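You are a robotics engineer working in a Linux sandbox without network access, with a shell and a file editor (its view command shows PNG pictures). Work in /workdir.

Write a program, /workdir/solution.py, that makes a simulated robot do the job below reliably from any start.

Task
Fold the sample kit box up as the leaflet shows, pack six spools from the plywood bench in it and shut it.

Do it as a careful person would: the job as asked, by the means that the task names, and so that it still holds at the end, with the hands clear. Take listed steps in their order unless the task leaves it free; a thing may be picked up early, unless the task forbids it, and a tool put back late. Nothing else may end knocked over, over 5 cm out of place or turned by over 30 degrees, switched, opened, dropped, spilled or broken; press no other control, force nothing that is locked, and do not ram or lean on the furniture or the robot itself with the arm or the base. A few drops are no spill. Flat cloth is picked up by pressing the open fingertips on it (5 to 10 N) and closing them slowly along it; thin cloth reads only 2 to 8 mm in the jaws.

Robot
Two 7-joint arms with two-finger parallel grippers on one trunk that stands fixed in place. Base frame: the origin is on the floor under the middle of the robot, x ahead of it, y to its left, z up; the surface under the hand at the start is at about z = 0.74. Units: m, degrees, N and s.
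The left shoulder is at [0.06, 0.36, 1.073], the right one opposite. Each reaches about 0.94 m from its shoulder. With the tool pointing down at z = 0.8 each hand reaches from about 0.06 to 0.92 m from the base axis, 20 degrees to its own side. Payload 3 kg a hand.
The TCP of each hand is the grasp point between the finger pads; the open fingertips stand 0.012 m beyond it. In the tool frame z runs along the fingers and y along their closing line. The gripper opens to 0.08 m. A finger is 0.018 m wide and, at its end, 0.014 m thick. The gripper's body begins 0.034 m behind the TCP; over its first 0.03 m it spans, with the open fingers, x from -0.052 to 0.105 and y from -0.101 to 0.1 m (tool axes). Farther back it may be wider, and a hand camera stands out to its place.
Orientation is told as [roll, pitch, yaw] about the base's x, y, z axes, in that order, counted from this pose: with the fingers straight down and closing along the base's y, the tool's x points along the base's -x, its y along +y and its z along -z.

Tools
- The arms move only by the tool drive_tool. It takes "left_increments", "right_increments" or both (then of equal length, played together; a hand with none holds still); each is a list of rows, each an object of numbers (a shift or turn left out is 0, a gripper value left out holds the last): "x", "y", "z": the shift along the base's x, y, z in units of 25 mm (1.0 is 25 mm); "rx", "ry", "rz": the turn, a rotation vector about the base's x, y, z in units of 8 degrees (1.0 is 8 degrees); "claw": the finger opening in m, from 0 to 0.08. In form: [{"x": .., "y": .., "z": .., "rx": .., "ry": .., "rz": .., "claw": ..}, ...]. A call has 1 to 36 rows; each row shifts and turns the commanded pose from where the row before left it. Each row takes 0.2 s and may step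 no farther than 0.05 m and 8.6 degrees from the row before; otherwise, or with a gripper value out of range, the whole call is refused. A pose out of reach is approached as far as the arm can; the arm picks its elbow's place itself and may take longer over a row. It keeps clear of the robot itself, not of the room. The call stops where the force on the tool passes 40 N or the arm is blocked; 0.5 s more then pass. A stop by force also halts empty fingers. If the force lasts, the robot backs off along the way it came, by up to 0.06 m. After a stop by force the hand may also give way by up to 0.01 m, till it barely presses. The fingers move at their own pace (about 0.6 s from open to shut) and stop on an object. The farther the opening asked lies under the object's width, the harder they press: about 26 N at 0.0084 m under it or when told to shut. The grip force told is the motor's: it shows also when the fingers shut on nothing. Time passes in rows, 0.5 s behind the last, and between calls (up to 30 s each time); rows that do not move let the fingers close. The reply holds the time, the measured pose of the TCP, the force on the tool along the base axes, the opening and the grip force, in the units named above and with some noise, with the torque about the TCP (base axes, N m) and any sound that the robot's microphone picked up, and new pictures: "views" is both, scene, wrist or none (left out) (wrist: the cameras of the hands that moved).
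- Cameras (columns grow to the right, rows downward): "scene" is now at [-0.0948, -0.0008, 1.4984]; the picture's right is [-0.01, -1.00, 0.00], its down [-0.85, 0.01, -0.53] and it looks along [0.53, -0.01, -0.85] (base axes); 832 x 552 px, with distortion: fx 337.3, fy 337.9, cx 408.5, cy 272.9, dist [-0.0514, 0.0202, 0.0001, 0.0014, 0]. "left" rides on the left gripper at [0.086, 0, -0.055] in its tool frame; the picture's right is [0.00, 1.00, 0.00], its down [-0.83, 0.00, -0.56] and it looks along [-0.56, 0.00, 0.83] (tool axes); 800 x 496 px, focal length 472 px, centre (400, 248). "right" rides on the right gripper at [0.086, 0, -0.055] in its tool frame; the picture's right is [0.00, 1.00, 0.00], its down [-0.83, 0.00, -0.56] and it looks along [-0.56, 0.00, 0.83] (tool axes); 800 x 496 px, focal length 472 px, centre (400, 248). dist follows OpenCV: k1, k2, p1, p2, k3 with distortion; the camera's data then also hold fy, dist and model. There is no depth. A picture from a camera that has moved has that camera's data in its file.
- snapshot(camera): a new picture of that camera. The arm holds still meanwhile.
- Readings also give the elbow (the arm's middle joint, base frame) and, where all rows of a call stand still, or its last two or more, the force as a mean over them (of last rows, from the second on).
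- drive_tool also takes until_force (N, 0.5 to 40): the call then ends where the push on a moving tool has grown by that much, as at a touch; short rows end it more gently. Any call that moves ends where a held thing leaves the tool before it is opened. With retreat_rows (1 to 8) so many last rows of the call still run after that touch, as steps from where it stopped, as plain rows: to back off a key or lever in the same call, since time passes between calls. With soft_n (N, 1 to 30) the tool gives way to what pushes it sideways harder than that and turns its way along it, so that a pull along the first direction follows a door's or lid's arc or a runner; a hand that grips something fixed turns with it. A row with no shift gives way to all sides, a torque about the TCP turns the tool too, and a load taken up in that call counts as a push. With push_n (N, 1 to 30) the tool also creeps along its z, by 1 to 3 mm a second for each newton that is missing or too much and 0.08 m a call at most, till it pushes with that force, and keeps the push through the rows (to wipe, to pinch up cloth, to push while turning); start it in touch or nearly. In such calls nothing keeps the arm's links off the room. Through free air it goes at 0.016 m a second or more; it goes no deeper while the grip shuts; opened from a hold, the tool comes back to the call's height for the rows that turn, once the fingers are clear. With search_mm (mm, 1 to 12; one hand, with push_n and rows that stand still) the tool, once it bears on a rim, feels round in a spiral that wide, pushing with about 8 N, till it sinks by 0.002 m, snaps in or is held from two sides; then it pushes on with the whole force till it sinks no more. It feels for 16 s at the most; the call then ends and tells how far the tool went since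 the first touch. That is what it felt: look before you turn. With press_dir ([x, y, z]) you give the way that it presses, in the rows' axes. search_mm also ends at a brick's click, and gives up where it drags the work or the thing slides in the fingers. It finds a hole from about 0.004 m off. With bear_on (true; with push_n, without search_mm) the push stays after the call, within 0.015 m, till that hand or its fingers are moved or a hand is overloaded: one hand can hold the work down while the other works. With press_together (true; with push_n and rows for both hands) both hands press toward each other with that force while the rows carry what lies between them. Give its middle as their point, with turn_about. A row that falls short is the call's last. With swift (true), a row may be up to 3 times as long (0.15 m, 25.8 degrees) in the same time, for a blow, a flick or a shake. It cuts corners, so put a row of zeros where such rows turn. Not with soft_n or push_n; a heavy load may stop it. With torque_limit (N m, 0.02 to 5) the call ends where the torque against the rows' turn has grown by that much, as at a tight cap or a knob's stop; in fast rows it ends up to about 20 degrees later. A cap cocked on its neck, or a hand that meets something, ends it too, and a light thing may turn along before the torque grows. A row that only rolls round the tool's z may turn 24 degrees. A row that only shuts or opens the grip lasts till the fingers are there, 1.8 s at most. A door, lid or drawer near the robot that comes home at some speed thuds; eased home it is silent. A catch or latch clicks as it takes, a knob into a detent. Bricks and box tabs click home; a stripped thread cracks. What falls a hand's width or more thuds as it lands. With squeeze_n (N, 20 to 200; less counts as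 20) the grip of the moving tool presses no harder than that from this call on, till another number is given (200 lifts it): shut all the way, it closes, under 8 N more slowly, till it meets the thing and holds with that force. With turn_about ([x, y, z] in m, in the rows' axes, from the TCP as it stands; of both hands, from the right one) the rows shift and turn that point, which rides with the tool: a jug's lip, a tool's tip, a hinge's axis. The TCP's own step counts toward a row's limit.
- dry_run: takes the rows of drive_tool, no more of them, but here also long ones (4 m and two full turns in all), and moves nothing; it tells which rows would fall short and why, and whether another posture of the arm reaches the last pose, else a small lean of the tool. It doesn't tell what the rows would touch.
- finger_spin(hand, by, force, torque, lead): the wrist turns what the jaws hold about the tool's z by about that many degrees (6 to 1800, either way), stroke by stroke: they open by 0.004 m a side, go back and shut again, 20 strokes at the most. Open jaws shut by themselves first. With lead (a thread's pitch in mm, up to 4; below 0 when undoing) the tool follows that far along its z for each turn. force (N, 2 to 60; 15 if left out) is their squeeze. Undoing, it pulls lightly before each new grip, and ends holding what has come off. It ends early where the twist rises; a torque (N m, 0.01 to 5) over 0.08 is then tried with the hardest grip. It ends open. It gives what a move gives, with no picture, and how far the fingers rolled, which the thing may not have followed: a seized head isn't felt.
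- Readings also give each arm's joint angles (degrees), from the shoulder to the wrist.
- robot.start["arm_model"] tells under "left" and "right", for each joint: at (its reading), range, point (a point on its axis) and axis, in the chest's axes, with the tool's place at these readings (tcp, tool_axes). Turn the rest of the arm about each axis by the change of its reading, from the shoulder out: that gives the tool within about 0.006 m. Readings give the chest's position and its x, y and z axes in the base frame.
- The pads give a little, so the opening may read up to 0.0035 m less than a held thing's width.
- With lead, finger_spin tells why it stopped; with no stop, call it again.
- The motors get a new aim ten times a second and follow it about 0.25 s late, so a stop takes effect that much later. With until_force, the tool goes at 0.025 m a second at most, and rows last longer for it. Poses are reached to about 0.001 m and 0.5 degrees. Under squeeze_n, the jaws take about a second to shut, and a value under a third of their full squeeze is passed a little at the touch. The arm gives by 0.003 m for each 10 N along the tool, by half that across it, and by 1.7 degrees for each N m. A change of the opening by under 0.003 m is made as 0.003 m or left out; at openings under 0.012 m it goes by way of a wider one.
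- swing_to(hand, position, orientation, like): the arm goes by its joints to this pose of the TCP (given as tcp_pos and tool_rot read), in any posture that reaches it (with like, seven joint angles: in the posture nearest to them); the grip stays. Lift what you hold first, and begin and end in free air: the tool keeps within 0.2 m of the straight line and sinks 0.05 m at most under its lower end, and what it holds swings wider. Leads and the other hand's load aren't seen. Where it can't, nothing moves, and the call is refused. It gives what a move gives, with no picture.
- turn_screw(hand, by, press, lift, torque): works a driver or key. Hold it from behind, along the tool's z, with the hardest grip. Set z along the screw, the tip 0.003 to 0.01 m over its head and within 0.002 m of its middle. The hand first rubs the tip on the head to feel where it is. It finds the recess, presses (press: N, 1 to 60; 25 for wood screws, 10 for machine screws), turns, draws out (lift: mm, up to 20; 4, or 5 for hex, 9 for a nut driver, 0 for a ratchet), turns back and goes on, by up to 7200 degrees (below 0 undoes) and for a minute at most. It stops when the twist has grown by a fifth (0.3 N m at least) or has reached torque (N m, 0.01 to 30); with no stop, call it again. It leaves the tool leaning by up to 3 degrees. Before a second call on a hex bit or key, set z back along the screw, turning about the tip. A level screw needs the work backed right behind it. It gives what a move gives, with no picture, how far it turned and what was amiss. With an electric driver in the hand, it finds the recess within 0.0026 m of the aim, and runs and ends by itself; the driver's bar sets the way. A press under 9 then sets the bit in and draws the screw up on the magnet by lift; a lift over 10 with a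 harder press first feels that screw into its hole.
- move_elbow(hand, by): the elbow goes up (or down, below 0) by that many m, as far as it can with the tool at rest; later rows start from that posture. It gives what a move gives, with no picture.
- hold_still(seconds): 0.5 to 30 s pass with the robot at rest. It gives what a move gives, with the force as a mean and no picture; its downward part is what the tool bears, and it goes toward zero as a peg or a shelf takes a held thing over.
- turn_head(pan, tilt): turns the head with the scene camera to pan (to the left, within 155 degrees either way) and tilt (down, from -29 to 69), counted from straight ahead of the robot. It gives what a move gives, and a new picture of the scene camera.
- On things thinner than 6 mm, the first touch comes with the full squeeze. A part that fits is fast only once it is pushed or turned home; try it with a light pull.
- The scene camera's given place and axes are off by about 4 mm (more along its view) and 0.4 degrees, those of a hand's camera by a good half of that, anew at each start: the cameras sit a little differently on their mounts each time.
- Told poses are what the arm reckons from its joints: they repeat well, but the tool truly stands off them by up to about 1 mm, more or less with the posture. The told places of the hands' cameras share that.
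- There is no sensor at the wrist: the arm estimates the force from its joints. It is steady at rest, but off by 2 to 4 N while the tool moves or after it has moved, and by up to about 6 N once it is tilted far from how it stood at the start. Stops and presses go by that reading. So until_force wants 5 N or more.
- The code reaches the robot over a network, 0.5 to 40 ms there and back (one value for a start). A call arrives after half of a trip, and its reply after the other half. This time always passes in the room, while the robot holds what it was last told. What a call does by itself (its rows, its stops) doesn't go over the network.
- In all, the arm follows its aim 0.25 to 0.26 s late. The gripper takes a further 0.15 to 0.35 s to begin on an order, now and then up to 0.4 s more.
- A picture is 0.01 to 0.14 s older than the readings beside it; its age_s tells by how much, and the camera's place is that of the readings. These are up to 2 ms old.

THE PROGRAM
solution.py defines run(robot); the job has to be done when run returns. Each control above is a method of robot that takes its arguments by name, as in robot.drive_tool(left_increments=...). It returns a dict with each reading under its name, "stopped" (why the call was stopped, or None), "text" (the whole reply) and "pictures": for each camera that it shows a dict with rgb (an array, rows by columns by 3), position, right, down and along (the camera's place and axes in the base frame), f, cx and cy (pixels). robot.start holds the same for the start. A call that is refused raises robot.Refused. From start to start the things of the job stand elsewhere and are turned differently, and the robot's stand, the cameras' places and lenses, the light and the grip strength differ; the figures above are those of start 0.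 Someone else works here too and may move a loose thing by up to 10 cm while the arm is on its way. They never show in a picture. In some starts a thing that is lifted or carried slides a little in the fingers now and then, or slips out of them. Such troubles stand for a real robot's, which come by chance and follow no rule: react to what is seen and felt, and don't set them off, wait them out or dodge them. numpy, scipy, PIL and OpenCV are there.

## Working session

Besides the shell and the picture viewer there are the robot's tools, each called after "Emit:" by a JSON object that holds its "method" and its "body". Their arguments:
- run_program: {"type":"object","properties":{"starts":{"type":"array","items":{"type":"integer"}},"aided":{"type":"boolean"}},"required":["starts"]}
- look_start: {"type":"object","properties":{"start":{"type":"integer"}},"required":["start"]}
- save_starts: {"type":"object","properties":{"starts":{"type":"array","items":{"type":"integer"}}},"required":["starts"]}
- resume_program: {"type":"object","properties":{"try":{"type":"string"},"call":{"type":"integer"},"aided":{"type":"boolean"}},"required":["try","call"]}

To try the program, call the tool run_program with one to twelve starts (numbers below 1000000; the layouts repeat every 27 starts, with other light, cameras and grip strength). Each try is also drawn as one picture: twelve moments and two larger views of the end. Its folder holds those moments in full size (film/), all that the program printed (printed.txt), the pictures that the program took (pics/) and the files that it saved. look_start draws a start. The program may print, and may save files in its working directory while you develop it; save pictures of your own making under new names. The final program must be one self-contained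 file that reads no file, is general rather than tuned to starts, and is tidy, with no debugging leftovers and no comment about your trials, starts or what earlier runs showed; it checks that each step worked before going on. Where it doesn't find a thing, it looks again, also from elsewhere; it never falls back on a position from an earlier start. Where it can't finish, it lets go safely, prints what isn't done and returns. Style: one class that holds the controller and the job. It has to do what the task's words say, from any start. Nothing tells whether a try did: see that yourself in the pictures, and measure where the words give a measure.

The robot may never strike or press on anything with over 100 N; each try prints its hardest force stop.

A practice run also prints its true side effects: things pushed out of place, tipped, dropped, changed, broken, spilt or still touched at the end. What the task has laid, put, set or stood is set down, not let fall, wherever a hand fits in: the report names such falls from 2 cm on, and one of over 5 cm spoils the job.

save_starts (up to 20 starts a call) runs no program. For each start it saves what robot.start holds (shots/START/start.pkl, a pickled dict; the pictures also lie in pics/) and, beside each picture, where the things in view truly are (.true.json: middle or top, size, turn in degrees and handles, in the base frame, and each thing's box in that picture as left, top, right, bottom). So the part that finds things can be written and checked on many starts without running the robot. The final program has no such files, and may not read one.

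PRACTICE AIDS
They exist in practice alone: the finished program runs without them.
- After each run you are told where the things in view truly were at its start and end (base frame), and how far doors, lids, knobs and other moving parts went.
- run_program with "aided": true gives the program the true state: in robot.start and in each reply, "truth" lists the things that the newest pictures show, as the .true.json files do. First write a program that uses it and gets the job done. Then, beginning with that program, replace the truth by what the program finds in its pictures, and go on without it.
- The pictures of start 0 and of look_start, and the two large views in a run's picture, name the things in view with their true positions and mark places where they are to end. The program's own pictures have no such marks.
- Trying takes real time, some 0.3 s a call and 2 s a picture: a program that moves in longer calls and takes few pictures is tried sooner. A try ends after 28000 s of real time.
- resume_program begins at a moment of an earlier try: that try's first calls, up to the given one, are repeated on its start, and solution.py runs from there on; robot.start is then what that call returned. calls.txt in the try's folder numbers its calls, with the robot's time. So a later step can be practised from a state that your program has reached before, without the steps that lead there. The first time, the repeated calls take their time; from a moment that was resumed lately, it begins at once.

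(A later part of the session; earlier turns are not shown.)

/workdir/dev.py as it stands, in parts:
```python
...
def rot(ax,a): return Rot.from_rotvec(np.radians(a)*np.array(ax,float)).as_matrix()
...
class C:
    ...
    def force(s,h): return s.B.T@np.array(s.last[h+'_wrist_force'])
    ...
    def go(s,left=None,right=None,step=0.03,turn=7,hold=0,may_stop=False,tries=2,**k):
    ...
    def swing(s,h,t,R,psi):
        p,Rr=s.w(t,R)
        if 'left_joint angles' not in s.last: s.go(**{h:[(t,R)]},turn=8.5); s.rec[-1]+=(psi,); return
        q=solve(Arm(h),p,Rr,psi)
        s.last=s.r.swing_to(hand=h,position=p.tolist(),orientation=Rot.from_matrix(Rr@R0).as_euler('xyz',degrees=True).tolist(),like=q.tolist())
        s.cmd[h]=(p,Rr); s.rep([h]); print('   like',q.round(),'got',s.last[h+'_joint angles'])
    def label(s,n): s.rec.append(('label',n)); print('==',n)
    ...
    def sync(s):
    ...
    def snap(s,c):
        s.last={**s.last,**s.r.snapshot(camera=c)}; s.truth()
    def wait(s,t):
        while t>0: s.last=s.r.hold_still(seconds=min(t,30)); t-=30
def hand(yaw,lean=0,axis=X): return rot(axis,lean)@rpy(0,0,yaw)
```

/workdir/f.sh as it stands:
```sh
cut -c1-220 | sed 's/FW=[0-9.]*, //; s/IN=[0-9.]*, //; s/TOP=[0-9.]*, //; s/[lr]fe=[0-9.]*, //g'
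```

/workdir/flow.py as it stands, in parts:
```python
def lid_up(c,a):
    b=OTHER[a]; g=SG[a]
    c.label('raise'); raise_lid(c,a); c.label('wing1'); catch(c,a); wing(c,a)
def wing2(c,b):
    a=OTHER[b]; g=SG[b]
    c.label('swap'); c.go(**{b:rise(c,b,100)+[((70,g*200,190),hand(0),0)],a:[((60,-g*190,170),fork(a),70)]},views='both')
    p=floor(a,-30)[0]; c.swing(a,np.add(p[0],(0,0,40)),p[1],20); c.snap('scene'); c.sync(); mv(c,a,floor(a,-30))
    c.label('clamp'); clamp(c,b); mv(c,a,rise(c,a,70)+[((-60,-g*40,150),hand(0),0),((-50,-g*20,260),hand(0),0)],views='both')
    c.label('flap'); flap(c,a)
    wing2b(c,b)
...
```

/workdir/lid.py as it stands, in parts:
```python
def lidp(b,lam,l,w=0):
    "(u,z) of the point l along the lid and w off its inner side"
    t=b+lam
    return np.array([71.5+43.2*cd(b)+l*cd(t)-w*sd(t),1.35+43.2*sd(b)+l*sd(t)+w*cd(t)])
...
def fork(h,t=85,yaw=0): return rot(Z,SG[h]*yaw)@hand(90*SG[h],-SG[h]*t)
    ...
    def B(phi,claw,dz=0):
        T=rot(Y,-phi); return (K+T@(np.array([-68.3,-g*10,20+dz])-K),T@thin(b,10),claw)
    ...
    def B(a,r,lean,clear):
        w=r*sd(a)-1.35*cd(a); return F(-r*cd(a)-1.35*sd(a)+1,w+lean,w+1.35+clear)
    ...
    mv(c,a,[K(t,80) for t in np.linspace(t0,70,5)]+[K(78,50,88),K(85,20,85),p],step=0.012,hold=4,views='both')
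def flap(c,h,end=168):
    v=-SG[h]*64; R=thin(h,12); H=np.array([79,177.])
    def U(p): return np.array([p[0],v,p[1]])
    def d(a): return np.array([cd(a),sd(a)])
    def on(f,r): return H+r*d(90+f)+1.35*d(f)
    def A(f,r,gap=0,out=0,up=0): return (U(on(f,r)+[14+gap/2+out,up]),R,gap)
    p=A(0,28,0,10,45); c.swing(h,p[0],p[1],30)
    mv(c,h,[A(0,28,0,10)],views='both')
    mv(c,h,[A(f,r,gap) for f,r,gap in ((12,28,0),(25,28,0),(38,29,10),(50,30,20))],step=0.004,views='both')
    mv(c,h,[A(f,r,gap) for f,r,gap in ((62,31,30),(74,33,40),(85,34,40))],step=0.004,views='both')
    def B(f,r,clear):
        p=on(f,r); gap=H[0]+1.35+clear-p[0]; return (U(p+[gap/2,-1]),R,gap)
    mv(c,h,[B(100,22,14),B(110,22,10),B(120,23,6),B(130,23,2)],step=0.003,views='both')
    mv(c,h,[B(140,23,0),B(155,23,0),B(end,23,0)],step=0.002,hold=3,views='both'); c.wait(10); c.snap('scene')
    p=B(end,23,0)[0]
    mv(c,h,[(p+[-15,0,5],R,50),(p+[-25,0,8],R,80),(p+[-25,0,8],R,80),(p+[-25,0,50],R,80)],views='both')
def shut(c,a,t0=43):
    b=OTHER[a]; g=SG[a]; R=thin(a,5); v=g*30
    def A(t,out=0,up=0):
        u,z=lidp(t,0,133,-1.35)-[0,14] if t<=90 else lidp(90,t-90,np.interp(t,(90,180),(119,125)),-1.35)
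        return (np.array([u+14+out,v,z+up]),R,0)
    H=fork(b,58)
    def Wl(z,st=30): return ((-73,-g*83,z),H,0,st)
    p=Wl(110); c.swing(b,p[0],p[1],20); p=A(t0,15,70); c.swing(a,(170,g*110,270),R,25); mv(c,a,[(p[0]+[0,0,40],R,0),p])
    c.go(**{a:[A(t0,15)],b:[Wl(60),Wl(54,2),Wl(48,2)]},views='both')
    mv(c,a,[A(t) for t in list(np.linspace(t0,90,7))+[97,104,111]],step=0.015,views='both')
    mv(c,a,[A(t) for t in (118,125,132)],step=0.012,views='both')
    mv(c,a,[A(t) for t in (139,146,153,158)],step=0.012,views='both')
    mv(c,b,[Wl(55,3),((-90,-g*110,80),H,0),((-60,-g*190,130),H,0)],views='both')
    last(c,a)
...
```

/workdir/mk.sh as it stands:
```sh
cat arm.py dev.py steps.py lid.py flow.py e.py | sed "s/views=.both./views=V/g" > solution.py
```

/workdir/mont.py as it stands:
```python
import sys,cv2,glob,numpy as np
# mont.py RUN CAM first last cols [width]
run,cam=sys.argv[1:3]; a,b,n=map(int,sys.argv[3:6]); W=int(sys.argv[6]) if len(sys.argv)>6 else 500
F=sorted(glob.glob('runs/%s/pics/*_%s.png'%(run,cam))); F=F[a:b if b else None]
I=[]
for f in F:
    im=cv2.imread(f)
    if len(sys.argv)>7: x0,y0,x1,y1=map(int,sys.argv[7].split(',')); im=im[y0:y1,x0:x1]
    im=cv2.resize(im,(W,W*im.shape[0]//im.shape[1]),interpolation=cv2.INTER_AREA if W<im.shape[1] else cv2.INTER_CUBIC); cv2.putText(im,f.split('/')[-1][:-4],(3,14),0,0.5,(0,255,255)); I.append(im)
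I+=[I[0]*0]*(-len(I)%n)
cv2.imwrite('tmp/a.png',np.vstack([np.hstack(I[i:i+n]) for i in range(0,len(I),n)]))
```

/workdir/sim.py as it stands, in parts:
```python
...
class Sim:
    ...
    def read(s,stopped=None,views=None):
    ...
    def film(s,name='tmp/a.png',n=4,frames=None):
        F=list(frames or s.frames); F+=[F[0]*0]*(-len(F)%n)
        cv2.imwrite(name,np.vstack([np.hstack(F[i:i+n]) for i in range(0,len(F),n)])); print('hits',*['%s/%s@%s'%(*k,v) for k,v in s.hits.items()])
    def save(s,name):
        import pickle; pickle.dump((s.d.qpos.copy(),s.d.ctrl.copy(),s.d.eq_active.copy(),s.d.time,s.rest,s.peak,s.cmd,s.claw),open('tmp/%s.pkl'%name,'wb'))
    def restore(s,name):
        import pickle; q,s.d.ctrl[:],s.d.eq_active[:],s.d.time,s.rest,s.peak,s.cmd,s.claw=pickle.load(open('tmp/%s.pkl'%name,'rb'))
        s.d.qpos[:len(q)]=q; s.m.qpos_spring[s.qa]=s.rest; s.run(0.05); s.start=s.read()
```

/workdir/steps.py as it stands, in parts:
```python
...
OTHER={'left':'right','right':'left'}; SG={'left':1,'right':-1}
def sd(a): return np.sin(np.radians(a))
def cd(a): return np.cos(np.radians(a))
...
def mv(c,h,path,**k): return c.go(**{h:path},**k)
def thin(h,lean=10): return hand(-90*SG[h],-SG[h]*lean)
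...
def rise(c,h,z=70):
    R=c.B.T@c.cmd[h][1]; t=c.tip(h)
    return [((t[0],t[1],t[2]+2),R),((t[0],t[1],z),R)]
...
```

```bash
cd /workdir; cat runs/038_start0/printed.txt | cut -c1-200 | head -50; python3 mont.py 038_start0 right -3 0 3 600; ls runs/038_start0/pics | tail -30
```

```text
t303.6 r tip[ 73.8  63.9 156. ] F[-1.3  1.3  2.3] o14.4 52 cam/l7
    BOX [0.396, -0.015, 0.741] -84.0 t0, BW=80.8, FLAP=154.3, FW=89.3, IN=89.5, LID=9.0, TOP=89.5, ls=90.5, rbe=88.8, rlw=85.3, rs=89.3
    BOX [0.396, -0.016, 0.741] -83.0 t0, BW=80.8, FLAP=154.4, LID=9.0, lbe=89.0, llw=1.3, ls=90.5, rbe=88.8, rlw=85.3
t315.8 r tip[ 48.7  63.  203.9] F[-1.4  0.1 -0.1] o80.0 78 cam/l7
    BOX [0.394, -0.014, 0.742] -85.0 t0, BW=81.7, FLAP=92.6, LID=7.8, TOP=89.5, lbe=89.0, llw=2.7, ls=90.5, rbe=88.9, rlw=85.3
== wing2
t317.3 r tip[-60.2 -20.5 247.5] F[-0.8  0.4 -1.5] o70.1 207 cam/l7
t320.6 r tip[-40.1 -11.9 140.1] F[ 0.6 -0.9  0.3] o70.1 135 l7/hand
   like [-44.  20.  87. 149. -52.  33.  79.] got [-44.1, 18.2, 87.4, 149.6, -49.6, 31.4, 77.3]
    BOX [0.395, -0.015, 0.742] -84.0 t0, FLAP=92.6, FW=89.3, IN=89.5, LID=7.8, TOP=89.5, llw=1.8, ls=90.5, rs=89.2
t324.2 r tip[-30.2 -11.8   4.2] F[-3.6 -5.7 23.1] o69.8 110 hand/l7
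t327.7 l tip[168.4 110.9  62.5] F[4.5 3.1 1.7] o0.0 (r F[-3. -4. 23.]) 135 hand/l7
    BOX [0.396, -0.015, 0.741] -84.0 t0, BW=48.6, FW=89.3, IN=89.5, LID=0.7, TOP=89.5, lbe=87.0, llw=1.1, ls=90.4, rbe=85.9, rs=89.2
    BOX [0.396, -0.015, 0.741] -84.0 t0, BW=48.7, FLAP=92.5, FW=89.3, IN=89.5, LID=0.7, TOP=89.5, lbe=87.0, llw=1.1, ls=90.4, rbe=85.9, rs=89.2
t330.3 l tip[ 79.7 110.1  96.6] F[ 8.9 -0.8  2.2] o0.0 (r F[-3. -5. 23.]) 137 hand/l7
    BOX [0.396, -0.015, 0.741] -84.0 t0, BW=90.6, FW=89.3, IN=89.5, LID=6.1, TOP=89.5, lbe=90.0, llw=2.3, ls=90.4, rlw=85.3, rs=89.2
t334.0 l tip[66.3 97.6 95.4] F[ 8.4  5.7 -0.9] o39.7 (r F[-5. -4. 24.]) 122 hand/l7
    BOX [0.395, -0.014, 0.741] -83.0 t0, BW=90.6, FLAP=92.6, FW=89.3, IN=89.5, LID=11.6, TOP=89.5, lbe=90.0, llw=78.1, ls=90.4, rs=89.2
t336.4 l tip[61.8 78.1 95.8] F[6.2 6.8 5. ] o22.1 (r F[-2. -7. 23.]) 102 l7/hand
    BOX [0.398, -0.016, 0.741] -85.0 t0, BW=87.5, FW=89.3, IN=89.5, LID=8.9, TOP=89.5, lbe=89.4, llw=122.3, ls=90.4, rs=89.2
t338.5 l tip[67.1 72.4 96. ] F[7.1 8.7 5.1] o12.8 (r F[-2. -7. 23.]) 98 hand/l7
    BOX [0.397, -0.016, 0.741] -85.0 t0, BW=88.8, FW=89.3, IN=89.5, LID=5.3, TOP=89.5, lbe=89.5, llw=151.1, ls=90.4, rs=89.2
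    BOX [0.397, -0.016, 0.741] -85.0 t0, BW=88.8, FW=89.3, IN=89.5, LID=5.5, TOP=89.5, lbe=89.5, llw=151.9, ls=90.4, rs=89.2
t346.8 l tip[ 76.2 134.2  97.2] F[ 4.2 -1.4  3.9] o80.0 (r F[-2. -8. 24.]) 157 l7/hand
    BOX [0.397, -0.016, 0.741] -85.0 t0, BW=45.0, FW=89.3, IN=89.5, TOP=89.5, lbe=86.6, llw=89.6, ls=90.4, rbe=85.5, rs=89.2
== shut
t348.9 l tip[ 99.3 199.1 219.9] F[ 4.2 -0.6  3.3] o0.0 r tip[-29.9 -13.   89. ] F[-0.1 -1.7 -0.1] o70.1 228 hand/l7
    BOX [0.397, -0.016, 0.741] -85.0 t0, BW=44.9, FW=89.3, IN=89.6, TOP=89.5, lbe=86.6, ls=90.4, rbe=85.5, rs=89.2
t353.3 r tip[-72.9 -83.1 110.3] F[-0.3  0.2 -0.1] o70.1 393 l7/cam
   like [-59.  20.  81. 161.  91.  36.  17.] got [-59.5, 19.5, 81.0, 161.3, 91.4, 36.4, 16.8]
t356.6 l tip[170.3 110.3 270.2] F[1.5 0.9 0.8] o0.0 275 hand/cap
   like [-54.  24.  85. 122. -24.  55. -42.] got [-54.0, 22.8, 84.2, 122.1, -23.1, 54.6, -42.3]
t358.3 l tip[230.3  29.8 176.1] F[1.5 2.3 1.1] o0.0 236 hand/cap
t360.6 l tip[230.1  29.9 106.7] F[0.8 1.5 1.4] o0.0 r tip[-73.  -82.6  51.8] F[-2.7 -0.3 18. ] o0.0 230 hand/cap
    BOX [0.397, -0.016, 0.742] -85.0 t0, BW=43.3, FLAP=95.7, FW=90.6, LID=4.6, TOP=89.6, llw=89.6, rs=89.2
t364.4 l tip[ 43.9  30.3 157.4] F[ 4.2 -0.5  1.3] o0.0 (r F[-2. -0. 19.]) 153 l7/cam
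    BOX [0.396, -0.015, 0.742] -84.0 t0, BW=90.6, FLAP=92.6, FW=90.6, IN=89.4, LID=18.7, TOP=89.6, llw=89.6, rs=89.2
t366.1 l tip[  4.5  29.6 135.8] F[2.8 1.6 2.9] o0.0 (r F[-2. -0. 18.]) 123 l7/cam
    BOX [0.395, -0.014, 0.742] -83.0 t0, FLAP=92.5, FW=90.6, IN=89.4, LID=40.2, TOP=89.6, llw=89.6, ls=90.4, rs=89.2
t368.0 l tip[-29.1  30.   92.4] F[2.8 1.  2.3] o0.0 (r F[-1.  0. 19.]) 91 l7/cam
    BOX [0.394, -0.014, 0.742] -82.0 t0, FLAP=92.3, FW=90.6, IN=89.4, LID=66.8, TOP=89.6, lfe=90.0, llw=89.6, rs=89.2
t370.4 r tip[ -59.7 -189.6  129.5] F[-0.6  0.3  0.3] o0.0 181 l7/cam
    BOX [0.393, -0.014, 0.741] -82.0 t0, FLAP=92.3, FW=89.3, IN=89.4, LID=66.7, TOP=89.6, lfe=89.5, llw=89.6, ls=90.4
t371.9 l tip[-31.   30.3  86.4] F[1.4 1.5 2. ] o0.0 182 l7/cam
    BOX [0.392, -0.013, 0.741] -82.0 t0, FLAP=92.3, FW=89.3, IN=89.4, LID=69.6, TOP=89.6, lfe=89.5, llw=89.6, ls=90.4
t373.4 l tip[-33.8  29.8  79.8] F[0.4 1.  3.5] o0.0 182 l7/cam
    BOX [0.392, -0.013, 0.741] -82.0 t0, FLAP=92.3, FW=89.3, IN=89.4, LID=73.0, TOP=89.6, lfe=89.5, llw=89.6, ls=90.4
t375.0 l tip[-33.7  29.5  76.1] F[ 2.6  2.9 10.5] o0.0 182 l7/cam
    BOX [0.392, -0.014, 0.741] -82.0 t0, FLAP=91.9, FW=89.3, IN=89.4, LID=74.4, TOP=89.6, lfe=89.5, llw=89.6, ls=90.4
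t376.1 l tip[-32.   29.6  75.7] F[ 1.5  3.6 10. ] o0.0 183 l7/cam
181_right.json
181_right.png
182_left.json
182_left.png
183_left.json
183_left.png
184_left.json
184_left.png
186_right.json
186_right.png
187_left.json
187_left.png
188_left.json
188_left.png
189_left.json
189_left.png
190_left.json
190_left.png
191_left.json
191_left.png
192_left.json
192_left.png
193_left.json
193_left.png
194_left.json
194_left.png
195_left.json
195_left.png
196_scene.json
196_scene.png
```

```bash
cd /workdir; tail -14 runs/038_start0/calls.txt; cat > e.py <<'EOF'
V='wrist'
def run(robot):
    c=C(robot,(0.392,-0.013),8); a='left'
    R=thin(a,5); v=30
    def A(t,out=0,up=0):
        u,z=lidp(90,t-90,np.interp(t,(90,180),(119,125)),-1.35)
        return (np.array([u+14+out,v,z+up]),R,0)
    def T(): c.snap('right'); c.snap('scene')
    try:
        mv(c,a,[A(162,6)],step=0.002,hold=2); c.snap('scene')
        for t,du in ((164,6),(166,6),(168,6),(171,5),(174,4),(177,2),(180,0),(182,0),(184,0),(185,-2)):
            mv(c,a,[A(t,du)],step=0.003,hold=2,views='wrist')
            if c.force(a)[2]>20: break
        c.wait(5)
        for z in (4,8,14,22,40,60): mv(c,a,[A(182,0,z)],step=0.005,hold=2,views='wrist')
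        c.snap('scene')
    except Abort: print('abort')
EOF
sh mk.sh; python3 -c "import solution"
```

```text
141 364.4 s drive_tool
142 366.1 s drive_tool
143 368.0 s drive_tool
144 370.4 s drive_tool
145 371.9 s drive_tool
146 373.4 s drive_tool
147 375.0 s drive_tool
148 376.1 s drive_tool
149 377.2 s drive_tool
150 378.8 s drive_tool
151 379.9 s drive_tool
152 381.0 s drive_tool
153 382.4 s drive_tool
154 382.4 s snapshot
```

Emit:
{"method": "resume_program", "body": {"try": "038_start0", "call": 145, "aided": true}}

```text
start 0: the program ran to its end; ended at 385 s after 9 calls; force stops 1, the hardest at 46 N; side effects: kit box lid is still touched; picture: runs/039_start0/film.png
truly, at the start (base frame, m): sample kit box middle [0.395, -0.022, 0.741], turned -84.0 degrees; spool middle [0.489, 0.175, 0.752], turned -54.0 degrees; sample kit box inside top [0.397, -0.022, 0.743], turned -84.0 degrees; spool middle [0.514, -0.206, 0.752], turned 40.0 degrees; spool middle [0.347, -0.218, 0.752], turned -11.0 degrees; spool middle [0.319, 0.225, 0.752], turned -96.0 degrees; spool middle [0.241, 0.185, 0.752], turned -72.0 degrees; spool middle [0.353, -0.297, 0.752], turned 38.0 degrees; sample kit box left lid wing middle [0.568, 0.102, 0.741], turned to 0.0 degrees (shut 90.0, open 0.0); sample kit box left back ear middle [0.476, 0.102, 0.741], turned to 0.0 degrees (shut 90.0, open 0.0); sample kit box right lid wing middle [0.589, -0.109, 0.741], turned to 0.0 degrees (shut 90.0, open 0.0); sample kit box right back ear middle [0.499, -0.128, 0.741], turned to 0.0 degrees (shut 90.0, open 0.0); sample kit box left side middle [0.383, 0.093, 0.741], turned to 0.0 degrees (shut 90.0, open 0.0); sample kit box lid middle [0.576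, -0.004, 0.741], turned to 0.0 degrees (shut 90.0, open 0.0); sample kit box back wall middle [0.488, -0.013, 0.741], turned to -0.0 degrees (shut 90.0, open 0.0); sample kit box right side middle [0.407, -0.137, 0.741], turned to 0.0 degrees (shut 90.0, open 0.0)
truly, at the end (base frame, m): sample kit box middle [0.386, -0.013, 0.741], turned -81.0 degrees; spool middle [0.514, -0.206, 0.752], turned 40.0 degrees; spool middle [0.347, -0.218, 0.752], turned -11.0 degrees; spool middle [0.319, 0.225, 0.752], turned -96.0 degrees; spool middle [0.241, 0.185, 0.752], turned -72.0 degrees; spool middle [0.353, -0.297, 0.752], turned 38.0 degrees; sample kit box lid middle [0.396, -0.011, 0.801], turned to 80.0 degrees (shut 90.0, open 0.0); sample kit box lid flap middle [0.327, -0.022, 0.802], turned to 85.2 degrees (shut 90.0, open 0.0); sample kit box wall top middle [0.318, -0.024, 0.784], turned to 95.1 degrees (shut 90.0, open 0.0); sample kit box left lid wing middle [0.376, 0.076, 0.786], turned to 89.6 degrees (shut 90.0, open 0.0); sample kit box inner wall middle [0.322, -0.023, 0.763], turned to 84.0 degrees (shut 90.0, open 0.0); sample kit box front wall middle [0.315, -0.024, 0.763], turned to 89.3 degrees (shut 90.0, open 0.0); sample kit box left front ear middle [0.308, 0.042, 0.763], turned to 89.5 degrees (shut 90.0, open 0.0); sample kit box left side middle [0.371, 0.08, 0.763], turned to 90.4 degrees (shut 90.0, open 0.0); sample kit box back wall middle [0.458, -0.002, 0.763], turned to 85.3 degrees (shut 90.0, open 0.0); sample kit box right lid wing middle [0.403, -0.102, 0.786], turned to 87.3 degrees (shut 90.0, open 0.0)
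truly, parts that move: sample kit box left lid wing turns from 90 (shut) to 0 (open) degrees: 0 at the start, 0 to 151.9 on the way, 89.6 at the end; sample kit box left back ear turns from 90 (shut) to 0 (open) degrees: 0 at the start, 0 to 90 on the way, 86.6 at the end; sample kit box right lid wing turns from 90 (shut) to 0 (open) degrees: 0 at the start, 0 to 87.3 on the way, 87.3 at the end; sample kit box right back ear turns from 90 (shut) to 0 (open) degrees: 0 at the start, 0 to 88.8 on the way, 85.5 at the end; sample kit box left side turns from 90 (shut) to 0 (open) degrees: 0 at the start, 0 to 90.5 on the way, 90.4 at the end; sample kit box lid turns from 90 (shut) to 0 (open) degrees: 0 at the start, 0 to 80 on the way, 80 at the end; sample kit box back wall turns from 90 (shut) to 0 (open) degrees: -0 at the start, -0 to 90.6 on the way, 85.3 at the end; sample kit box right side turns from 90 (shut) to 0 (open) degrees: 0 at the start, 0 to 89.2 on the way, 89.2 at the end
t373.2 l tip[-25.4  29.5  83.2] F[1.  0.3 2.8] o0.0 184 l7/cam
    BOX [0.391, -0.012, 0.741] -82.0 t0, BW=90.5, FLAP=92.3, FW=89.3, IN=89.4, LID=71.2, TOP=89.6, lfe=89.5, llw=89.6, ls=90.4
t374.6 l tip[-26.9  29.5  79.1] F[2.4 0.5 1.9] o0.0 184 l7/cam
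    BOX [0.391, -0.012, 0.741] -82.0 t0, BW=90.6, FLAP=92.3, FW=89.3, IN=89.4, LID=73.2, TOP=89.6, lfe=89.5, llw=89.6, ls=90.4
t375.9 l tip[-27.7  29.6  76.6] F[4.2 0.7 7.5] o0.0 184 l7/cam
    BOX [0.391, -0.012, 0.741] -82.0 t0, BW=90.6, FLAP=92.2, FW=89.3, IN=89.4, LID=74.0, TOP=89.6, lfe=89.5, llw=89.6, ls=90.4
t377.3 l tip[-27.5  29.5  75.2] F[ 3.9  2.1 16.6] o0.0 185 l7/cam
    BOX [0.391, -0.012, 0.741] -82.0 t0, BW=90.0, FLAP=91.4, FW=89.3, IN=89.4, LID=74.7, TOP=89.6, lfe=89.5, llw=89.6, ls=90.4
t378.8 l tip[-27.8  29.4  74. ] F[ 8.7  6.1 32.4] o0.0 185 l7/cam
    BOX [0.391, -0.012, 0.741] -82.0 t0, BW=89.7, FLAP=91.0, FW=89.2, IN=85.5, LID=75.2, TOP=93.5, lfe=89.5, llw=89.6, ls=90.4
STOP stopped in row 2 (left hand): the force on the tool passed its limit at 46 N (the readings are from after the stop); the commanded pose is now the measured one
t385.2 l tip[-26.9  28.8  75.5] F[1.7 0.1 5.5] o9.0 r tip[ -64.5 -190.3  130.1] F[-0.8  0.5  1. ] o0.0 184 l7/cam
    BOX [0.385, -0.013, 0.741] -81.0 t0, BW=88.5, FLAP=89.6, FW=89.3, IN=84.0, LID=76.4, TOP=95.1, lfe=89.5, llw=89.6, ls=90.4
      left wrist [-29. 135. 286.] elbow [-92. 365. 598.] q [-13.  25.  54. 144. -46.  23.  -2.]
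      right wrist [-102. -331.  316.] elbow [-301. -274.  650.] q [-72.  -6.  74. 162.  78.  67.  20.]
    BOX [0.386, -0.013, 0.741] -81.0 t0, BW=85.3, FLAP=85.2, FW=89.3, IN=84.0, LID=80.0, TOP=95.1, lfe=89.5, llw=89.6, ls=90.4
abort
```

```bash
cd /workdir; cat > e.py <<'EOF'
V='wrist'
def run(robot):
    c=C(robot,(0.392,-0.013),8); a='left'; b='right'
    R=thin(a,5); v=30; H=fork(b,58)
    def A(t,out=0,up=0):
        u,z=lidp(90,t-90,np.interp(t,(90,180),(119,125)),-1.35)
        return (np.array([u+14+out,v,z+up]),R,0)
    def d(x): return np.array([cd(x),sd(x)])
    def F(t,f,r,out=0,v=-66):
        u,z=np.array([71.1,44.5])+133*d(t)+r*d(t+f)+1.35*d(t+f-90); return (np.array([u-14-out,v,z]),H,0)
    try:
        c.snap('scene'); c.sync()
        mv(c,b,[F(160,92,22,15,-150),F(160,92,22,12),F(160,92,22,3)],views='both'); 
        c.go(left=[A(163)],right=[F(163,103,20,-1)],step=0.002,hold=2,views='both')
        for t in (165,167):
            c.go(left=[A(t)],right=[F(t,103,20-(t-163)*1.2,-1)],step=0.002,hold=2,views='both')
        if c.force(a)[2]>9: raise Abort
        mv(c,b,[F(167,103,15,15),(F(167,103,15,15,-170)[0]+Z*30,H,0)],views='both')
        for t,du in ((171,0),(177,0),(180,0),(182,0),(184,0),(185,-2)):
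            mv(c,a,[A(t,du)],step=0.003,hold=2,views='wrist')
            if c.force(a)[2]>20: break
        c.wait(5)
        for z in (4,8,14,22,40,60): mv(c,a,[A(182,0,z)],step=0.005,hold=2,views='wrist')
        c.snap('scene')
    except Abort: print('abort')
EOF
sed -i "s/^V='wrist'/V='both'/" e.py; sh mk.sh; python3 -c "import solution"
```

```text
(no output)
```

Emit:
{"method": "resume_program", "body": {"try": "038_start0", "call": 145, "aided": true}}

```text
start 0: the program ran to its end; ended at 379 s after 5 calls; force stops 0; side effects: kit box lid is still touched; picture: runs/040_start0/film.png
truly, at the start (base frame, m): sample kit box middle [0.395, -0.022, 0.741], turned -84.0 degrees; spool middle [0.489, 0.175, 0.752], turned -54.0 degrees; sample kit box inside top [0.397, -0.022, 0.743], turned -84.0 degrees; spool middle [0.514, -0.206, 0.752], turned 40.0 degrees; spool middle [0.347, -0.218, 0.752], turned -11.0 degrees; spool middle [0.319, 0.225, 0.752], turned -96.0 degrees; spool middle [0.241, 0.185, 0.752], turned -72.0 degrees; spool middle [0.353, -0.297, 0.752], turned 38.0 degrees; sample kit box left lid wing middle [0.568, 0.102, 0.741], turned to 0.0 degrees (shut 90.0, open 0.0); sample kit box left back ear middle [0.476, 0.102, 0.741], turned to 0.0 degrees (shut 90.0, open 0.0); sample kit box right lid wing middle [0.589, -0.109, 0.741], turned to 0.0 degrees (shut 90.0, open 0.0); sample kit box right back ear middle [0.499, -0.128, 0.741], turned to 0.0 degrees (shut 90.0, open 0.0); sample kit box left side middle [0.383, 0.093, 0.741], turned to 0.0 degrees (shut 90.0, open 0.0); sample kit box lid middle [0.576, -0.004, 0.741], turned to 0.0 degrees (shut 90.0, open 0.0); sample kit box back wall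 middle [0.488, -0.013, 0.741], turned to -0.0 degrees (shut 90.0, open 0.0); sample kit box right side middle [0.407, -0.137, 0.741], turned to 0.0 degrees (shut 90.0, open 0.0)
truly, at the end (base frame, m): sample kit box middle [0.389, -0.007, 0.741], turned -76.0 degrees; spool middle [0.514, -0.206, 0.752], turned 40.0 degrees; spool middle [0.319, 0.225, 0.752], turned -96.0 degrees; spool middle [0.241, 0.185, 0.752], turned -72.0 degrees; spool middle [0.353, -0.297, 0.752], turned 38.0 degrees; sample kit box lid flap middle [0.33, -0.022, 0.803], turned to 91.7 degrees (shut 90.0, open 0.0); sample kit box lid middle [0.396, -0.005, 0.802], turned to 74.5 degrees (shut 90.0, open 0.0); sample kit box wall top middle [0.322, -0.024, 0.785], turned to 89.6 degrees (shut 90.0, open 0.0); sample kit box inner wall middle [0.326, -0.023, 0.763], turned to 89.4 degrees (shut 90.0, open 0.0); sample kit box left lid wing middle [0.367, 0.08, 0.787], turned to 89.6 degrees (shut 90.0, open 0.0); sample kit box front wall middle [0.319, -0.025, 0.763], turned to 89.3 degrees (shut 90.0, open 0.0); sample kit box left front ear middle [0.306, 0.04, 0.763], turned to 89.5 degrees (shut 90.0, open 0.0); sample kit box left side middle [0.365, 0.084, 0.763], turned to 90.4 degrees (shut 90.0, open 0.0); sample kit box back wall middle [0.458, 0.011, 0.763], turned to 90.1 degrees (shut 90.0, open 0.0); box leaflet middle [0.785, -0.007, 0.873], turned -90.0 degrees
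truly, parts that move: sample kit box left lid wing turns from 90 (shut) to 0 (open) degrees: 0 at the start, 0 to 89.6 on the way, 89.6 at the end; sample kit box left back ear turns from 90 (shut) to 0 (open) degrees: 0 at the start, 0 to 0 on the way, 0 at the end; sample kit box right lid wing turns from 90 (shut) to 0 (open) degrees: 0 at the start, 0 to 0 on the way, 0 at the end; sample kit box right back ear turns from 90 (shut) to 0 (open) degrees: 0 at the start, 0 to 0 on the way, 0 at the end; sample kit box left side turns from 90 (shut) to 0 (open) degrees: 0 at the start, 0 to 90.4 on the way, 90.4 at the end; sample kit box lid turns from 90 (shut) to 0 (open) degrees: 0 at the start, 0 to 74.5 on the way, 74.5 at the end; sample kit box back wall turns from 90 (shut) to 0 (open) degrees: -0 at the start, -0 to 90.6 on the way, 90.1 at the end; sample kit box right side turns from 90 (shut) to 0 (open) degrees: 0 at the start, 0 to 0 on the way, 0 at the end
    BOX [0.392, -0.013, 0.741] -82.0 t0, BW=90.6, FLAP=92.3, FW=89.3, IN=89.4, LID=69.6, TOP=89.6, lfe=89.5, llw=89.6, ls=90.4, rfe=89.5
t373.9 r tip[-78.8 -66.   69. ] F[-0.6  0.1  1.1] o0.0 69 l7/cam
    BOX [0.391, -0.013, 0.741] -81.0 t0, BW=90.6, FLAP=92.3, FW=89.3, IN=89.4, LID=69.5, TOP=89.6, lfe=89.5, llw=89.6, ls=90.4
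t375.8 l tip[-32.1  29.2  81.2] F[ 2.7 -1.   2.4] o0.0 r tip[-71.7 -66.   63.3] F[-1.2  0.1  0.5] o0.0 65 l7/cam
    BOX [0.389, -0.007, 0.741] -76.0 t0, BW=90.5, FLAP=93.3, FW=89.3, IN=89.4, LID=72.2, TOP=89.6, lfe=89.5, llw=89.6, ls=90.4
t377.4 l tip[-33.2  29.3  77.4] F[2.1 0.  4.2] o0.0 r tip[-72.7 -65.6  61.2] F[-0.2  0.3  0.6] o0.0 65 l7/cam
    BOX [0.389, -0.007, 0.741] -76.0 t0, BW=90.1, FLAP=91.9, FW=89.3, IN=89.4, LID=74.4, TOP=89.6, lfe=89.5, llw=89.6, ls=90.4
t379.0 l tip[-33.8  28.8  76. ] F[ 3.7  1.8 14.1] o0.0 r tip[-72.9 -65.7  59.1] F[-0.4  0.7  0.5] o0.0 65 l7/cam
    BOX [0.389, -0.007, 0.741] -76.0 t0, BW=90.1, FLAP=91.7, FW=89.3, IN=89.4, LID=74.5, TOP=89.6, lfe=89.5, llw=89.6, ls=90.4
abort
```

```bash
cd /workdir
python3 - <<'EOF'
s=open('lid.py').read()
i=s.index("    mv(c,h,[B(100,22,14),B(110,22,10),B(120,23,6)"); j=s.index("def shut")
s=s[:i]+'''    mv(c,h,[B(95,24,16),B(end,24,16)],step=0.003,views='both'); c.wait(4); c.snap('scene')
    p=B(end,24,16)[0]
    mv(c,h,[(p+[-10,0,14],R,55),(p+[-20,0,26],R,80),(p+[-20,0,30],R,80),(p+[-20,0,60],R,80)],views='both')
def shut(c,a,tau=12,back=True):
    b=OTHER[a]; g=SG[a]; R=rot(Y,-tau)@thin(a,8); v=-g*0
    def d(x): return np.array([cd(x),sd(x)])
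    def U(p,gap): 
        p=p-d(tau)*gap/2; return (np.array([p[0],v,p[1]]),R,gap)
    def A(t,out=0,up=0):
        p=lidp(t,0,133,-1.35)-d(90+tau)*np.interp(t,(50,70),(8,14)) if t<=90 else lidp(90,t-90,np.interp(t,(90,150),(119,121)),-1.35)
        return U(p+[out,up],70)
    def V(t,f,r,bw=90,du=0):
        p=lidp(bw,t-bw,133)+r*d(t+f)+1.35*d(t+f-90); q=lidp(bw,t-bw,0,-1.35); n=d(t-90)
        gap=(q-p)@n/(d(tau)@n); return U(p+gap*d(tau)+[du,0],gap)
    H=fork(b,58)
    def Wl(z,st=30): return ((-76,-g*86,z),H,0,st)
    p=Wl(110); c.swing(b,p[0],p[1],20); p=A(50,25,70); c.swing(a,(170,g*110,270),R,25); mv(c,a,[(p[0]+[0,0,40],R,70),p])
    c.go(**{a:[A(50,25)],b:[Wl(60),Wl(54,2),Wl(47,2)]},views='both')
    mv(c,a,[A(t) for t in list(np.linspace(50,90,7))+[97,104,111]],step=0.015,views='both')
    mv(c,a,[A(t) for t in (118,125,132)],step=0.012,views='both')
    mv(c,a,[A(t) for t in (139,146,153,157)],step=0.012,views='both')
    K=fork(b,70)
    if back:
        mv(c,b,[Wl(55,3),((-76,-g*130,75),H,0),((-50,-g*150,70),K,0),((105,-g*150,70),K,0),((105,-g*64,22),K,0)],views='both'); c.snap('scene'); c.sync()
        mv(c,b,[((87,-g*64,18),K,0)],step=0.004,views='both')
    p=V(157,55,27); print(p[0],p[2])
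    mv(c,a,[p,p,V(157,65,27),V(157,75,27,89,0.5)],step=0.003,views='both')
    mv(c,a,[V(157,85,26,87,1.5),V(158,95,25,86,3),V(159,103,24,85,4)],step=0.003,views='both')
    mv(c,a,[V(162,102,23,85,4),V(165,101,21,85,4),V(167.5,99,19,85,4)],step=0.003,views='both')
    def W(t,l=72): return U(lidp(88,t-88,l,-1.35),80)
    mv(c,a,[W(168),W(168),W(169)],step=0.004,views='both')
    mv(c,a,[W(t) for t in (172,176,180,183)],step=0.003,views='both'); c.wait(8)
    mv(c,b,[((100,-g*64,22),K,0),((105,-g*150,70),K,0)],views='both')
    mv(c,a,[W(178),W(170),W(150)],step=0.005,views='both'); c.wait(5); c.snap('scene')
'''
s=s.replace("def flap(c,h,end=168)","def flap(c,h,end=104)")
open('lid.py','w').write(s)
EOF
cat > t5.py <<'EOF'
from sim import *
from arm import *
import pickle
for f in 'dev steps lid flow'.split(): exec(open(f+'.py').read())
s=Sim(mu=float(sys.argv[1]),muf=float(sys.argv[2])); s.view=(-80,10); s.zoom=1300; s.at=(30,0,90)
if 'new' in sys.argv:
    s.restore('wing1'); c=C(s); c.sync(); wing2(c,'left'); c.go(right=rise(c,'right',90),left=[((100,200,220),fork('left'),0)]); s.save('flap'); s.frames=[]
s.restore('flap'); c=C(s); c.sync()
try: c.label('shut'); shut(c,'left',back='nb' not in sys.argv)
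finally: s.film(n=4); pickle.dump(c.rec,open('tmp/rec.pkl','wb'))
EOF
time python3 t5.py 0.5 1.0 new | sed 's/FW=[0-9.]*, //; s/IN=[0-9.]*, //; s/TOP=[0-9.]*, //; s/[lr][fb]e=[0-9.]*, //g' | tail -64
```

```text
    BOX [0.3954, -0.0126, 0.7417] -76.65 t0.2, BW=80.8, LID=8.9, ls=91.1, rlw=72.9, rs=92.2
t264.0 r tip[ 82.5  64.6 198.9] F[8.1 2.8 4.5] o18.7  
    BOX [0.3915, -0.0095, 0.7413] -79.42 t0.0, BW=82.1, FLAP=39.7, LID=8.9, llw=2.1, ls=91.3, rlw=73.0, rs=92.0
t265.7 r tip[ 80.7  64.5 183.9] F[7.7 2.4 7.2] o38.7  
    BOX [0.3924, -0.0082, 0.7413] -81.08 t0.0, BW=83.1, FLAP=77.6, LID=9.3, llw=3.8, ls=91.6, rlw=72.8, rs=91.6
t267.2 r tip[ 77.4  64.4 176.8] F[ 7.7  2.3 14.7] o39.7  
    BOX [0.3923, -0.0078, 0.7413] -80.93 t0.1, BW=81.1, FLAP=93.7, LID=12.0, llw=3.6, ls=91.8, rlw=72.8, rs=91.4
    BOX [0.3922, -0.0079, 0.7413] -80.91 t0.1, BW=81.7, FLAP=96.0, LID=11.2, llw=3.6, ls=92.0, rlw=72.8, rs=91.2
t272.8 r tip[ 55.9  64.  231.5] F[-0.  0.  0.] o80.0  
    BOX [0.3922, -0.0119, 0.7418] -78.31 t0.4, BW=80.2, FLAP=52.0, LID=9.4, llw=1.4, ls=92.0, rlw=72.9, rs=91.2
== wing2
t274.3 r tip[-60. -20. 250.] F[-0.1 -0.1 -0. ] o70.0  
t277.0 r tip[-40. -12. 140.] F[ 0.  0. -0.] o70.0  
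    BOX [0.3959, -0.0134, 0.7417] -76.68 t0.4, BW=80.9, FLAP=52.0, LID=8.6, ls=91.9, rlw=72.9, rs=91.3
t280.5 r tip[-30.  -11.9   3.4] F[ 0.2  0.4 20.6] o70.0  
t284.0 l tip[168.5 110.3  63.5] F[0.3 1.7 0.4] o-2.1 (r F[-0. -1. 21.])  
    BOX [0.3959, -0.014, 0.7412] -76.93 t0.0, BW=50.4, FLAP=52.4, LID=-0.8, llw=-0.6, ls=91.8, rlw=72.9, rs=91.4
    BOX [0.3959, -0.014, 0.7412] -76.93 t0.0, BW=50.4, FLAP=52.4, LID=-0.8, llw=-0.6, ls=91.8, rlw=72.9, rs=91.4
t286.5 l tip[ 80.1 110.1  95.6] F[ 2.3  0.5 -1.9] o-2.2 (r F[-1. -1. 21.])  
    BOX [0.3956, -0.0139, 0.7413] -76.74 t0.1, BW=89.4, FLAP=52.4, LID=5.6, llw=4.1, ls=91.8, rlw=72.9, rs=91.4
t290.2 l tip[66.6 95.  95.3] F[ 4.8  5.7 -3.3] o39.2 (r F[-3. -3. 22.])  
    BOX [0.3956, -0.0138, 0.7426] -76.73 t1.1, BW=90.9, FLAP=52.8, LID=8.7, llw=81.5, ls=92.0, rlw=73.1, rs=91.4
t292.4 l tip[62.2 76.9 96.4] F[ 1.8 10.5 -0.4] o21.6 (r F[  3. -10.  21.])  
    BOX [0.3959, -0.0167, 0.7413] -76.42 t0.1, BW=87.3, FLAP=51.9, LID=6.1, llw=124.9, ls=91.9, rlw=72.8, rs=91.6
t294.5 l tip[67.2 71.  96.9] F[ 2.6 13.5  1. ] o13.9 (r F[  0. -10.  21.])  
    BOX [0.3964, -0.0164, 0.7412] -76.97 t0.1, BW=86.9, FLAP=52.0, LID=4.2, llw=145.8, ls=91.9, rlw=72.9, rs=91.7
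    BOX [0.3963, -0.0166, 0.7412] -77.04 t0.1, BW=86.8, FLAP=51.9, LID=4.3, llw=146.1, ls=91.8, rlw=72.9, rs=91.8
t302.5 l tip[ 76.5 134.6  96.5] F[ 0. -0. -0.] o80.0 (r F[-0. -3. 21.])  
    BOX [0.396, -0.0154, 0.7412] -76.79 t0.0, BW=50.2, FLAP=52.2, llw=88.7, ls=91.8, rlw=72.9, rs=91.8
t304.6 l tip[100. 200. 220.] F[ 0. -0.  0.] o-2.1 r tip[-29.9 -12.1  90. ] F[0. 0. 0.] o70.0  
== shut
t307.8 r tip[-76. -86. 110.] F[-0. -0. -0.] o70.0  
t312.5 l tip[170. 110. 270.] F[ 0.1 -0.   0. ] o-2.1  
t314.2 l tip[178.2   0.  190.4] F[-0.  0. -0.] o70.0  
t316.7 l tip[178.2   0.  120.4] F[0.1 0.  0.2] o70.0 r tip[-75.3 -86.3  51.6] F[ 3.4 -1.6 13. ] o-1.9  
    BOX [0.3964, -0.0153, 0.7414] -76.53 t0.2, BW=47.9, FLAP=52.8, LID=-1.0, llw=88.7, ls=91.8, rlw=73.0, rs=91.8
t320.8 l tip[ -4.1   0.1 150.3] F[1.3 0.4 2.1] o70.3 (r F[ 2. -2. 13.])  
    BOX [0.3957, -0.0151, 0.7417] -76.28 t0.4, BW=90.8, FLAP=52.8, LID=19.0, llw=88.7, ls=91.7, rlw=73.0, rs=91.9
t322.5 l tip[-41.8  -0.2 129.1] F[ 2.1 -0.9  4.1] o70.5 (r F[ 1. -3. 12.])  
    BOX [0.3955, -0.0152, 0.742] -76.31 t0.7, BW=90.9, FLAP=52.8, LID=39.7, llw=88.7, ls=91.7, rlw=70.9, rs=91.9
t324.4 l tip[-73.3   1.9  90.3] F[ 0.4  9.4 12.3] o70.5 (r F[  4. -18.   7.])  
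    BOX [0.3953, -0.0118, 0.744] -75.76 t2.3, BW=90.8, FLAP=52.9, LID=63.7, llw=89.3, ls=91.6, rlw=7.0, rs=87.7
t328.3 r tip[104.8 -66.1  28. ] F[  0.4 -10.   17.8] o-2.1  
    BOX [0.3824, -0.0033, 0.7413] -72.37 t0.0, BW=90.1, FLAP=53.1, LID=64.3, llw=89.4, ls=91.5, rlw=20.1, rs=88.5
    BOX [0.3824, -0.0033, 0.7413] -72.37 t0.0, BW=90.1, FLAP=53.1, LID=64.3, llw=89.4, ls=91.5, rlw=20.1, rs=88.5
t330.4 r tip[ 88.3 -67.5  26.8] F[  9.  -16.3  26.2] o-2.1  
    BOX [0.3646, 0.0045, 0.7413] -73.02 t0.0, BW=90.0, FLAP=53.1, LID=60.4, llw=89.4, ls=91.4, rlw=26.6, rs=88.3
[-55.19029077   0.          87.4671575 ] 39.56364935612555
t333.1 l tip[-45.6   0.7  88.6] F[-9.1  3.  20.9] o58.1 (r F[10. -7. 25.])  
    BOX [0.36, 0.017, 0.7595] -67.06 t15.0, BW=90.2, FLAP=62.3, LID=73.4, llw=89.9, ls=91.9, rlw=9.0, rs=87.5
t335.2 l tip[-28.4   0.5  80.6] F[-9.2  2.1 19.9] o60.4 (r F[11. -7. 25.])  
    BOX [0.3792, 0.0234, 0.7585] -66.94 t14.0, BW=86.8, FLAP=54.2, LID=80.6, llw=89.7, ls=92.1, rlw=4.5, rs=87.5
t336.9 l tip[-30.7   0.8  65.1] F[-10.    3.6  15.8] o64.5 (r F[11. -7. 25.])  
    BOX [0.3877, 0.0274, 0.753] -67.24 t9.4, BW=87.6, FLAP=34.7, LID=85.5, llw=89.9, ls=92.2, rs=87.8
t338.4 l tip[-36.6  -0.1  53. ] F[-0.5 -0.4  4.8] o80.0 (r F[10. -7. 25.])  
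    BOX [0.3923, 0.0295, 0.7413] -67.3 t0.0, BW=88.5, FLAP=53.1, LID=82.1, llw=89.9, ls=92.2, rlw=2.2, rs=88.4
t340.5 l tip[-37.9  -0.1  41.8] F[-0.6 -0.7 22.2] o80.3 (r F[10. -7. 25.])  
    BOX [0.3922, 0.0297, 0.7412] -67.16 t0.0, BW=88.8, FLAP=23.8, LID=88.1, llw=89.9, ls=92.2, rlw=-4.7, rs=88.2
t350.3 r tip[ 105. -150.   70.] F[ 0.  0. -0.] o-2.1 (l F[ 0. -0. 22.])  
    BOX [0.3924, 0.03, 0.7412] -67.12 t0.0, BW=88.9, FLAP=23.8, LID=88.0, llw=89.8, ls=92.2, rlw=-4.7, rs=88.2
t353.0 l tip[-27.7   0.3  74.5] F[0.2 1.5 3.1] o80.1  
    BOX [0.3941, 0.03, 0.7413] -67.22 t0.0, BW=88.2, FLAP=51.9, LID=68.6, llw=89.9, ls=92.1, rlw=15.5, rs=88.3
    BOX [0.3942, 0.0299, 0.7413] -67.25 t0.0, BW=88.1, FLAP=51.9, LID=68.7, llw=90.0, ls=92.1, rlw=15.5, rs=88.3
hits FLAP/left_body@314.8 right_body/rlw@323.1 right_conn/table@327.7
real	0m42.767s
user	0m42.202s
sys	0m0.227s
```

```bash
cd /workdir; python3 - <<'EOF'
s=open('lid.py').read()
s=s.replace("K=fork(b,70)","K=fork(b,55,35)")
s=s.replace("""((-76,-g*130,75),H,0),((-50,-g*150,70),K,0),((105,-g*150,70),K,0),((105,-g*64,22),K,0)]""","""((-76,-g*140,75),H,0),((0,-g*160,70),K,0),((110,-g*140,50),K,0),((110,-g*50,20),K,0)]""")
s=s.replace("((87,-g*64,18),K,0)","((89,-g*50,18),K,0)").replace("[((100,-g*64,22),K,0),((105,-g*150,70),K,0)]","[((105,-g*50,22),K,0),((110,-g*150,70),K,0)]")
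s=s.replace("np.interp(t,(50,70),(8,14))","np.interp(t,(50,70),(4,14))")
open('lid.py','w').write(s)
s=open('t5.py').read()
s=s.replace("if 'new' in sys.argv:\n","if 'new' in sys.argv:\n    s.restore('front'); c=C(s); c.sync(); c.go(right=[((60,-180,150),hand(90),0)]); lid_up(c,'right'); s.save('wing1')\n")
open('t5.py','w').write(s)
EOF
cat > g.sh <<'EOF'
sed 's/FW=[0-9.]*, //; s/IN=[0-9.]*, //; s/TOP=[0-9.]*, //; s/[lr][fb]e=[0-9.]*, //g; s/, [lr]s=[0-9.]*//g'
EOF
time python3 t5.py 0.5 1.0 new | sh g.sh | tail -32
```

```text
t312.3 l tip[170. 110. 270.] F[ 0.1 -0.   0. ] o-2.1  
t314.0 l tip[177.4   0.  194.3] F[-0.  0. -0.] o70.0  
t316.5 l tip[177.4   0.  124.3] F[0.  0.  0.1] o70.0 r tip[-75.3 -86.3  51.6] F[ 3.  -1.6 13. ] o-2.0  
    BOX [0.3947, -0.0132, 0.7415] -76.35 t0.2, BW=49.1, FLAP=52.9, LID=-0.7, llw=88.7, rlw=75.7
t320.6 l tip[ -4.1   0.1 150.3] F[1.3 0.4 2.1] o70.3 (r F[ 2. -2. 13.])  
    BOX [0.3943, -0.0131, 0.7419] -76.18 t0.6, BW=90.8, FLAP=52.8, LID=19.0, llw=88.7, rlw=75.8
t322.3 l tip[-41.7  -0.1 129.3] F[ 2.4 -0.5  4.6] o70.6 (r F[ 1. -2. 12.])  
    BOX [0.3942, -0.0131, 0.7423] -76.18 t0.9, BW=90.8, FLAP=52.8, LID=39.6, llw=88.6, rlw=74.0
t324.2 l tip[-73.3   2.   90.4] F[ 0.3  9.6 12.6] o70.5 (r F[  4. -19.   7.])  
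    BOX [0.3943, -0.0097, 0.7447] -75.6 t2.8, BW=90.8, FLAP=53.0, LID=63.7, llw=89.2, rlw=7.3
t328.5 r tip[110.2 -50.5  20.3] F[ 1.8 -3.3  1. ] o-2.1  
    BOX [0.309, 0.034, 0.7414] -47.44 t0.1, BW=89.5, FLAP=53.1, LID=57.8, llw=89.3, rlw=29.6
    BOX [0.309, 0.034, 0.7414] -47.44 t0.1, BW=89.5, FLAP=53.1, LID=57.8, llw=89.3, rlw=29.6
t336.0 r tip[ 96.8 -59.1  18.8] F[ 53.9 -54.2   1.2] o-2.1 (l F[-48.  38.  34.])  
    BOX [0.2611, 0.0266, 0.7412] -37.87 t0.1, BW=88.5, FLAP=80.3, LID=48.7, llw=90.1, rlw=63.6
[-55.19029077   0.          87.4671575 ] 39.56364935612555
t341.9 l tip[-45.2  -0.9  88.3] F[-6.4 -4.6 20.2] o64.7  
    BOX [0.212, 0.042, 0.7605] -17.59 t12.5, BW=90.3, FLAP=72.7, LID=65.7, llw=89.8, rlw=18.1
t344.0 l tip[-28.5  -0.4  82. ] F[-9.1 -2.1 24.2] o65.1  
    BOX [0.225, 0.0589, 0.7593] -19.61 t9.8, BW=86.5, FLAP=68.7, LID=70.2, llw=90.1, rlw=21.7
t345.7 l tip[-30.9  -0.7  72.8] F[-12.6  -3.4  36.8] o67.2  
    BOX [0.2269, 0.0654, 0.7546] -21.96 t6.7, BW=85.7, FLAP=63.7, LID=71.8, llw=88.4, rlw=2.4
t347.2 l tip[-35.3   0.   57.9] F[ 3.6 -0.1 18.3] o81.2  
    BOX [0.2377, 0.0751, 0.7413] -22.34 t0.1, BW=89.0, FLAP=41.0, LID=75.2, llw=88.3, rlw=-14.2
t349.3 l tip[-36.2   0.5  49.2] F[ 5.1  1.9 42.4] o82.0 (r F[ -4.  -4. -15.])  
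    BOX [0.2384, 0.0768, 0.7412] -22.93 t0.1, BW=88.4, FLAP=34.2, LID=81.0, llw=88.7, rlw=-32.3
t359.1 r tip[ 110. -150.   70.] F[ 0.1 -0.1 -0. ] o-2.1 (l F[-5.  1. 17.])  
    BOX [0.2376, 0.0812, 0.7462] -23.37 t3.1, BW=88.6, FLAP=7.1, LID=89.6, llw=89.0, rlw=-2.1
t361.8 l tip[-27.8   0.2  74.4] F[0.  1.  2.9] o80.0  
    BOX [0.2391, 0.0809, 0.7487] -24.07 t4.5, BW=87.5, FLAP=51.9, LID=67.3, llw=89.1, rlw=25.5
    BOX [0.2392, 0.0809, 0.7487] -24.05 t4.5, BW=87.5, FLAP=51.9, LID=67.4, llw=89.1, rlw=25.5
hits left_body/right_body@185.8 IN/left_body@229.2 FLAP/left_body@314.7 right_body/rlw@322.9 LID/left_body@331.0 right_conn/table@348.1
real	1m3.519s
user	1m3.511s
sys	0m0.122s
```

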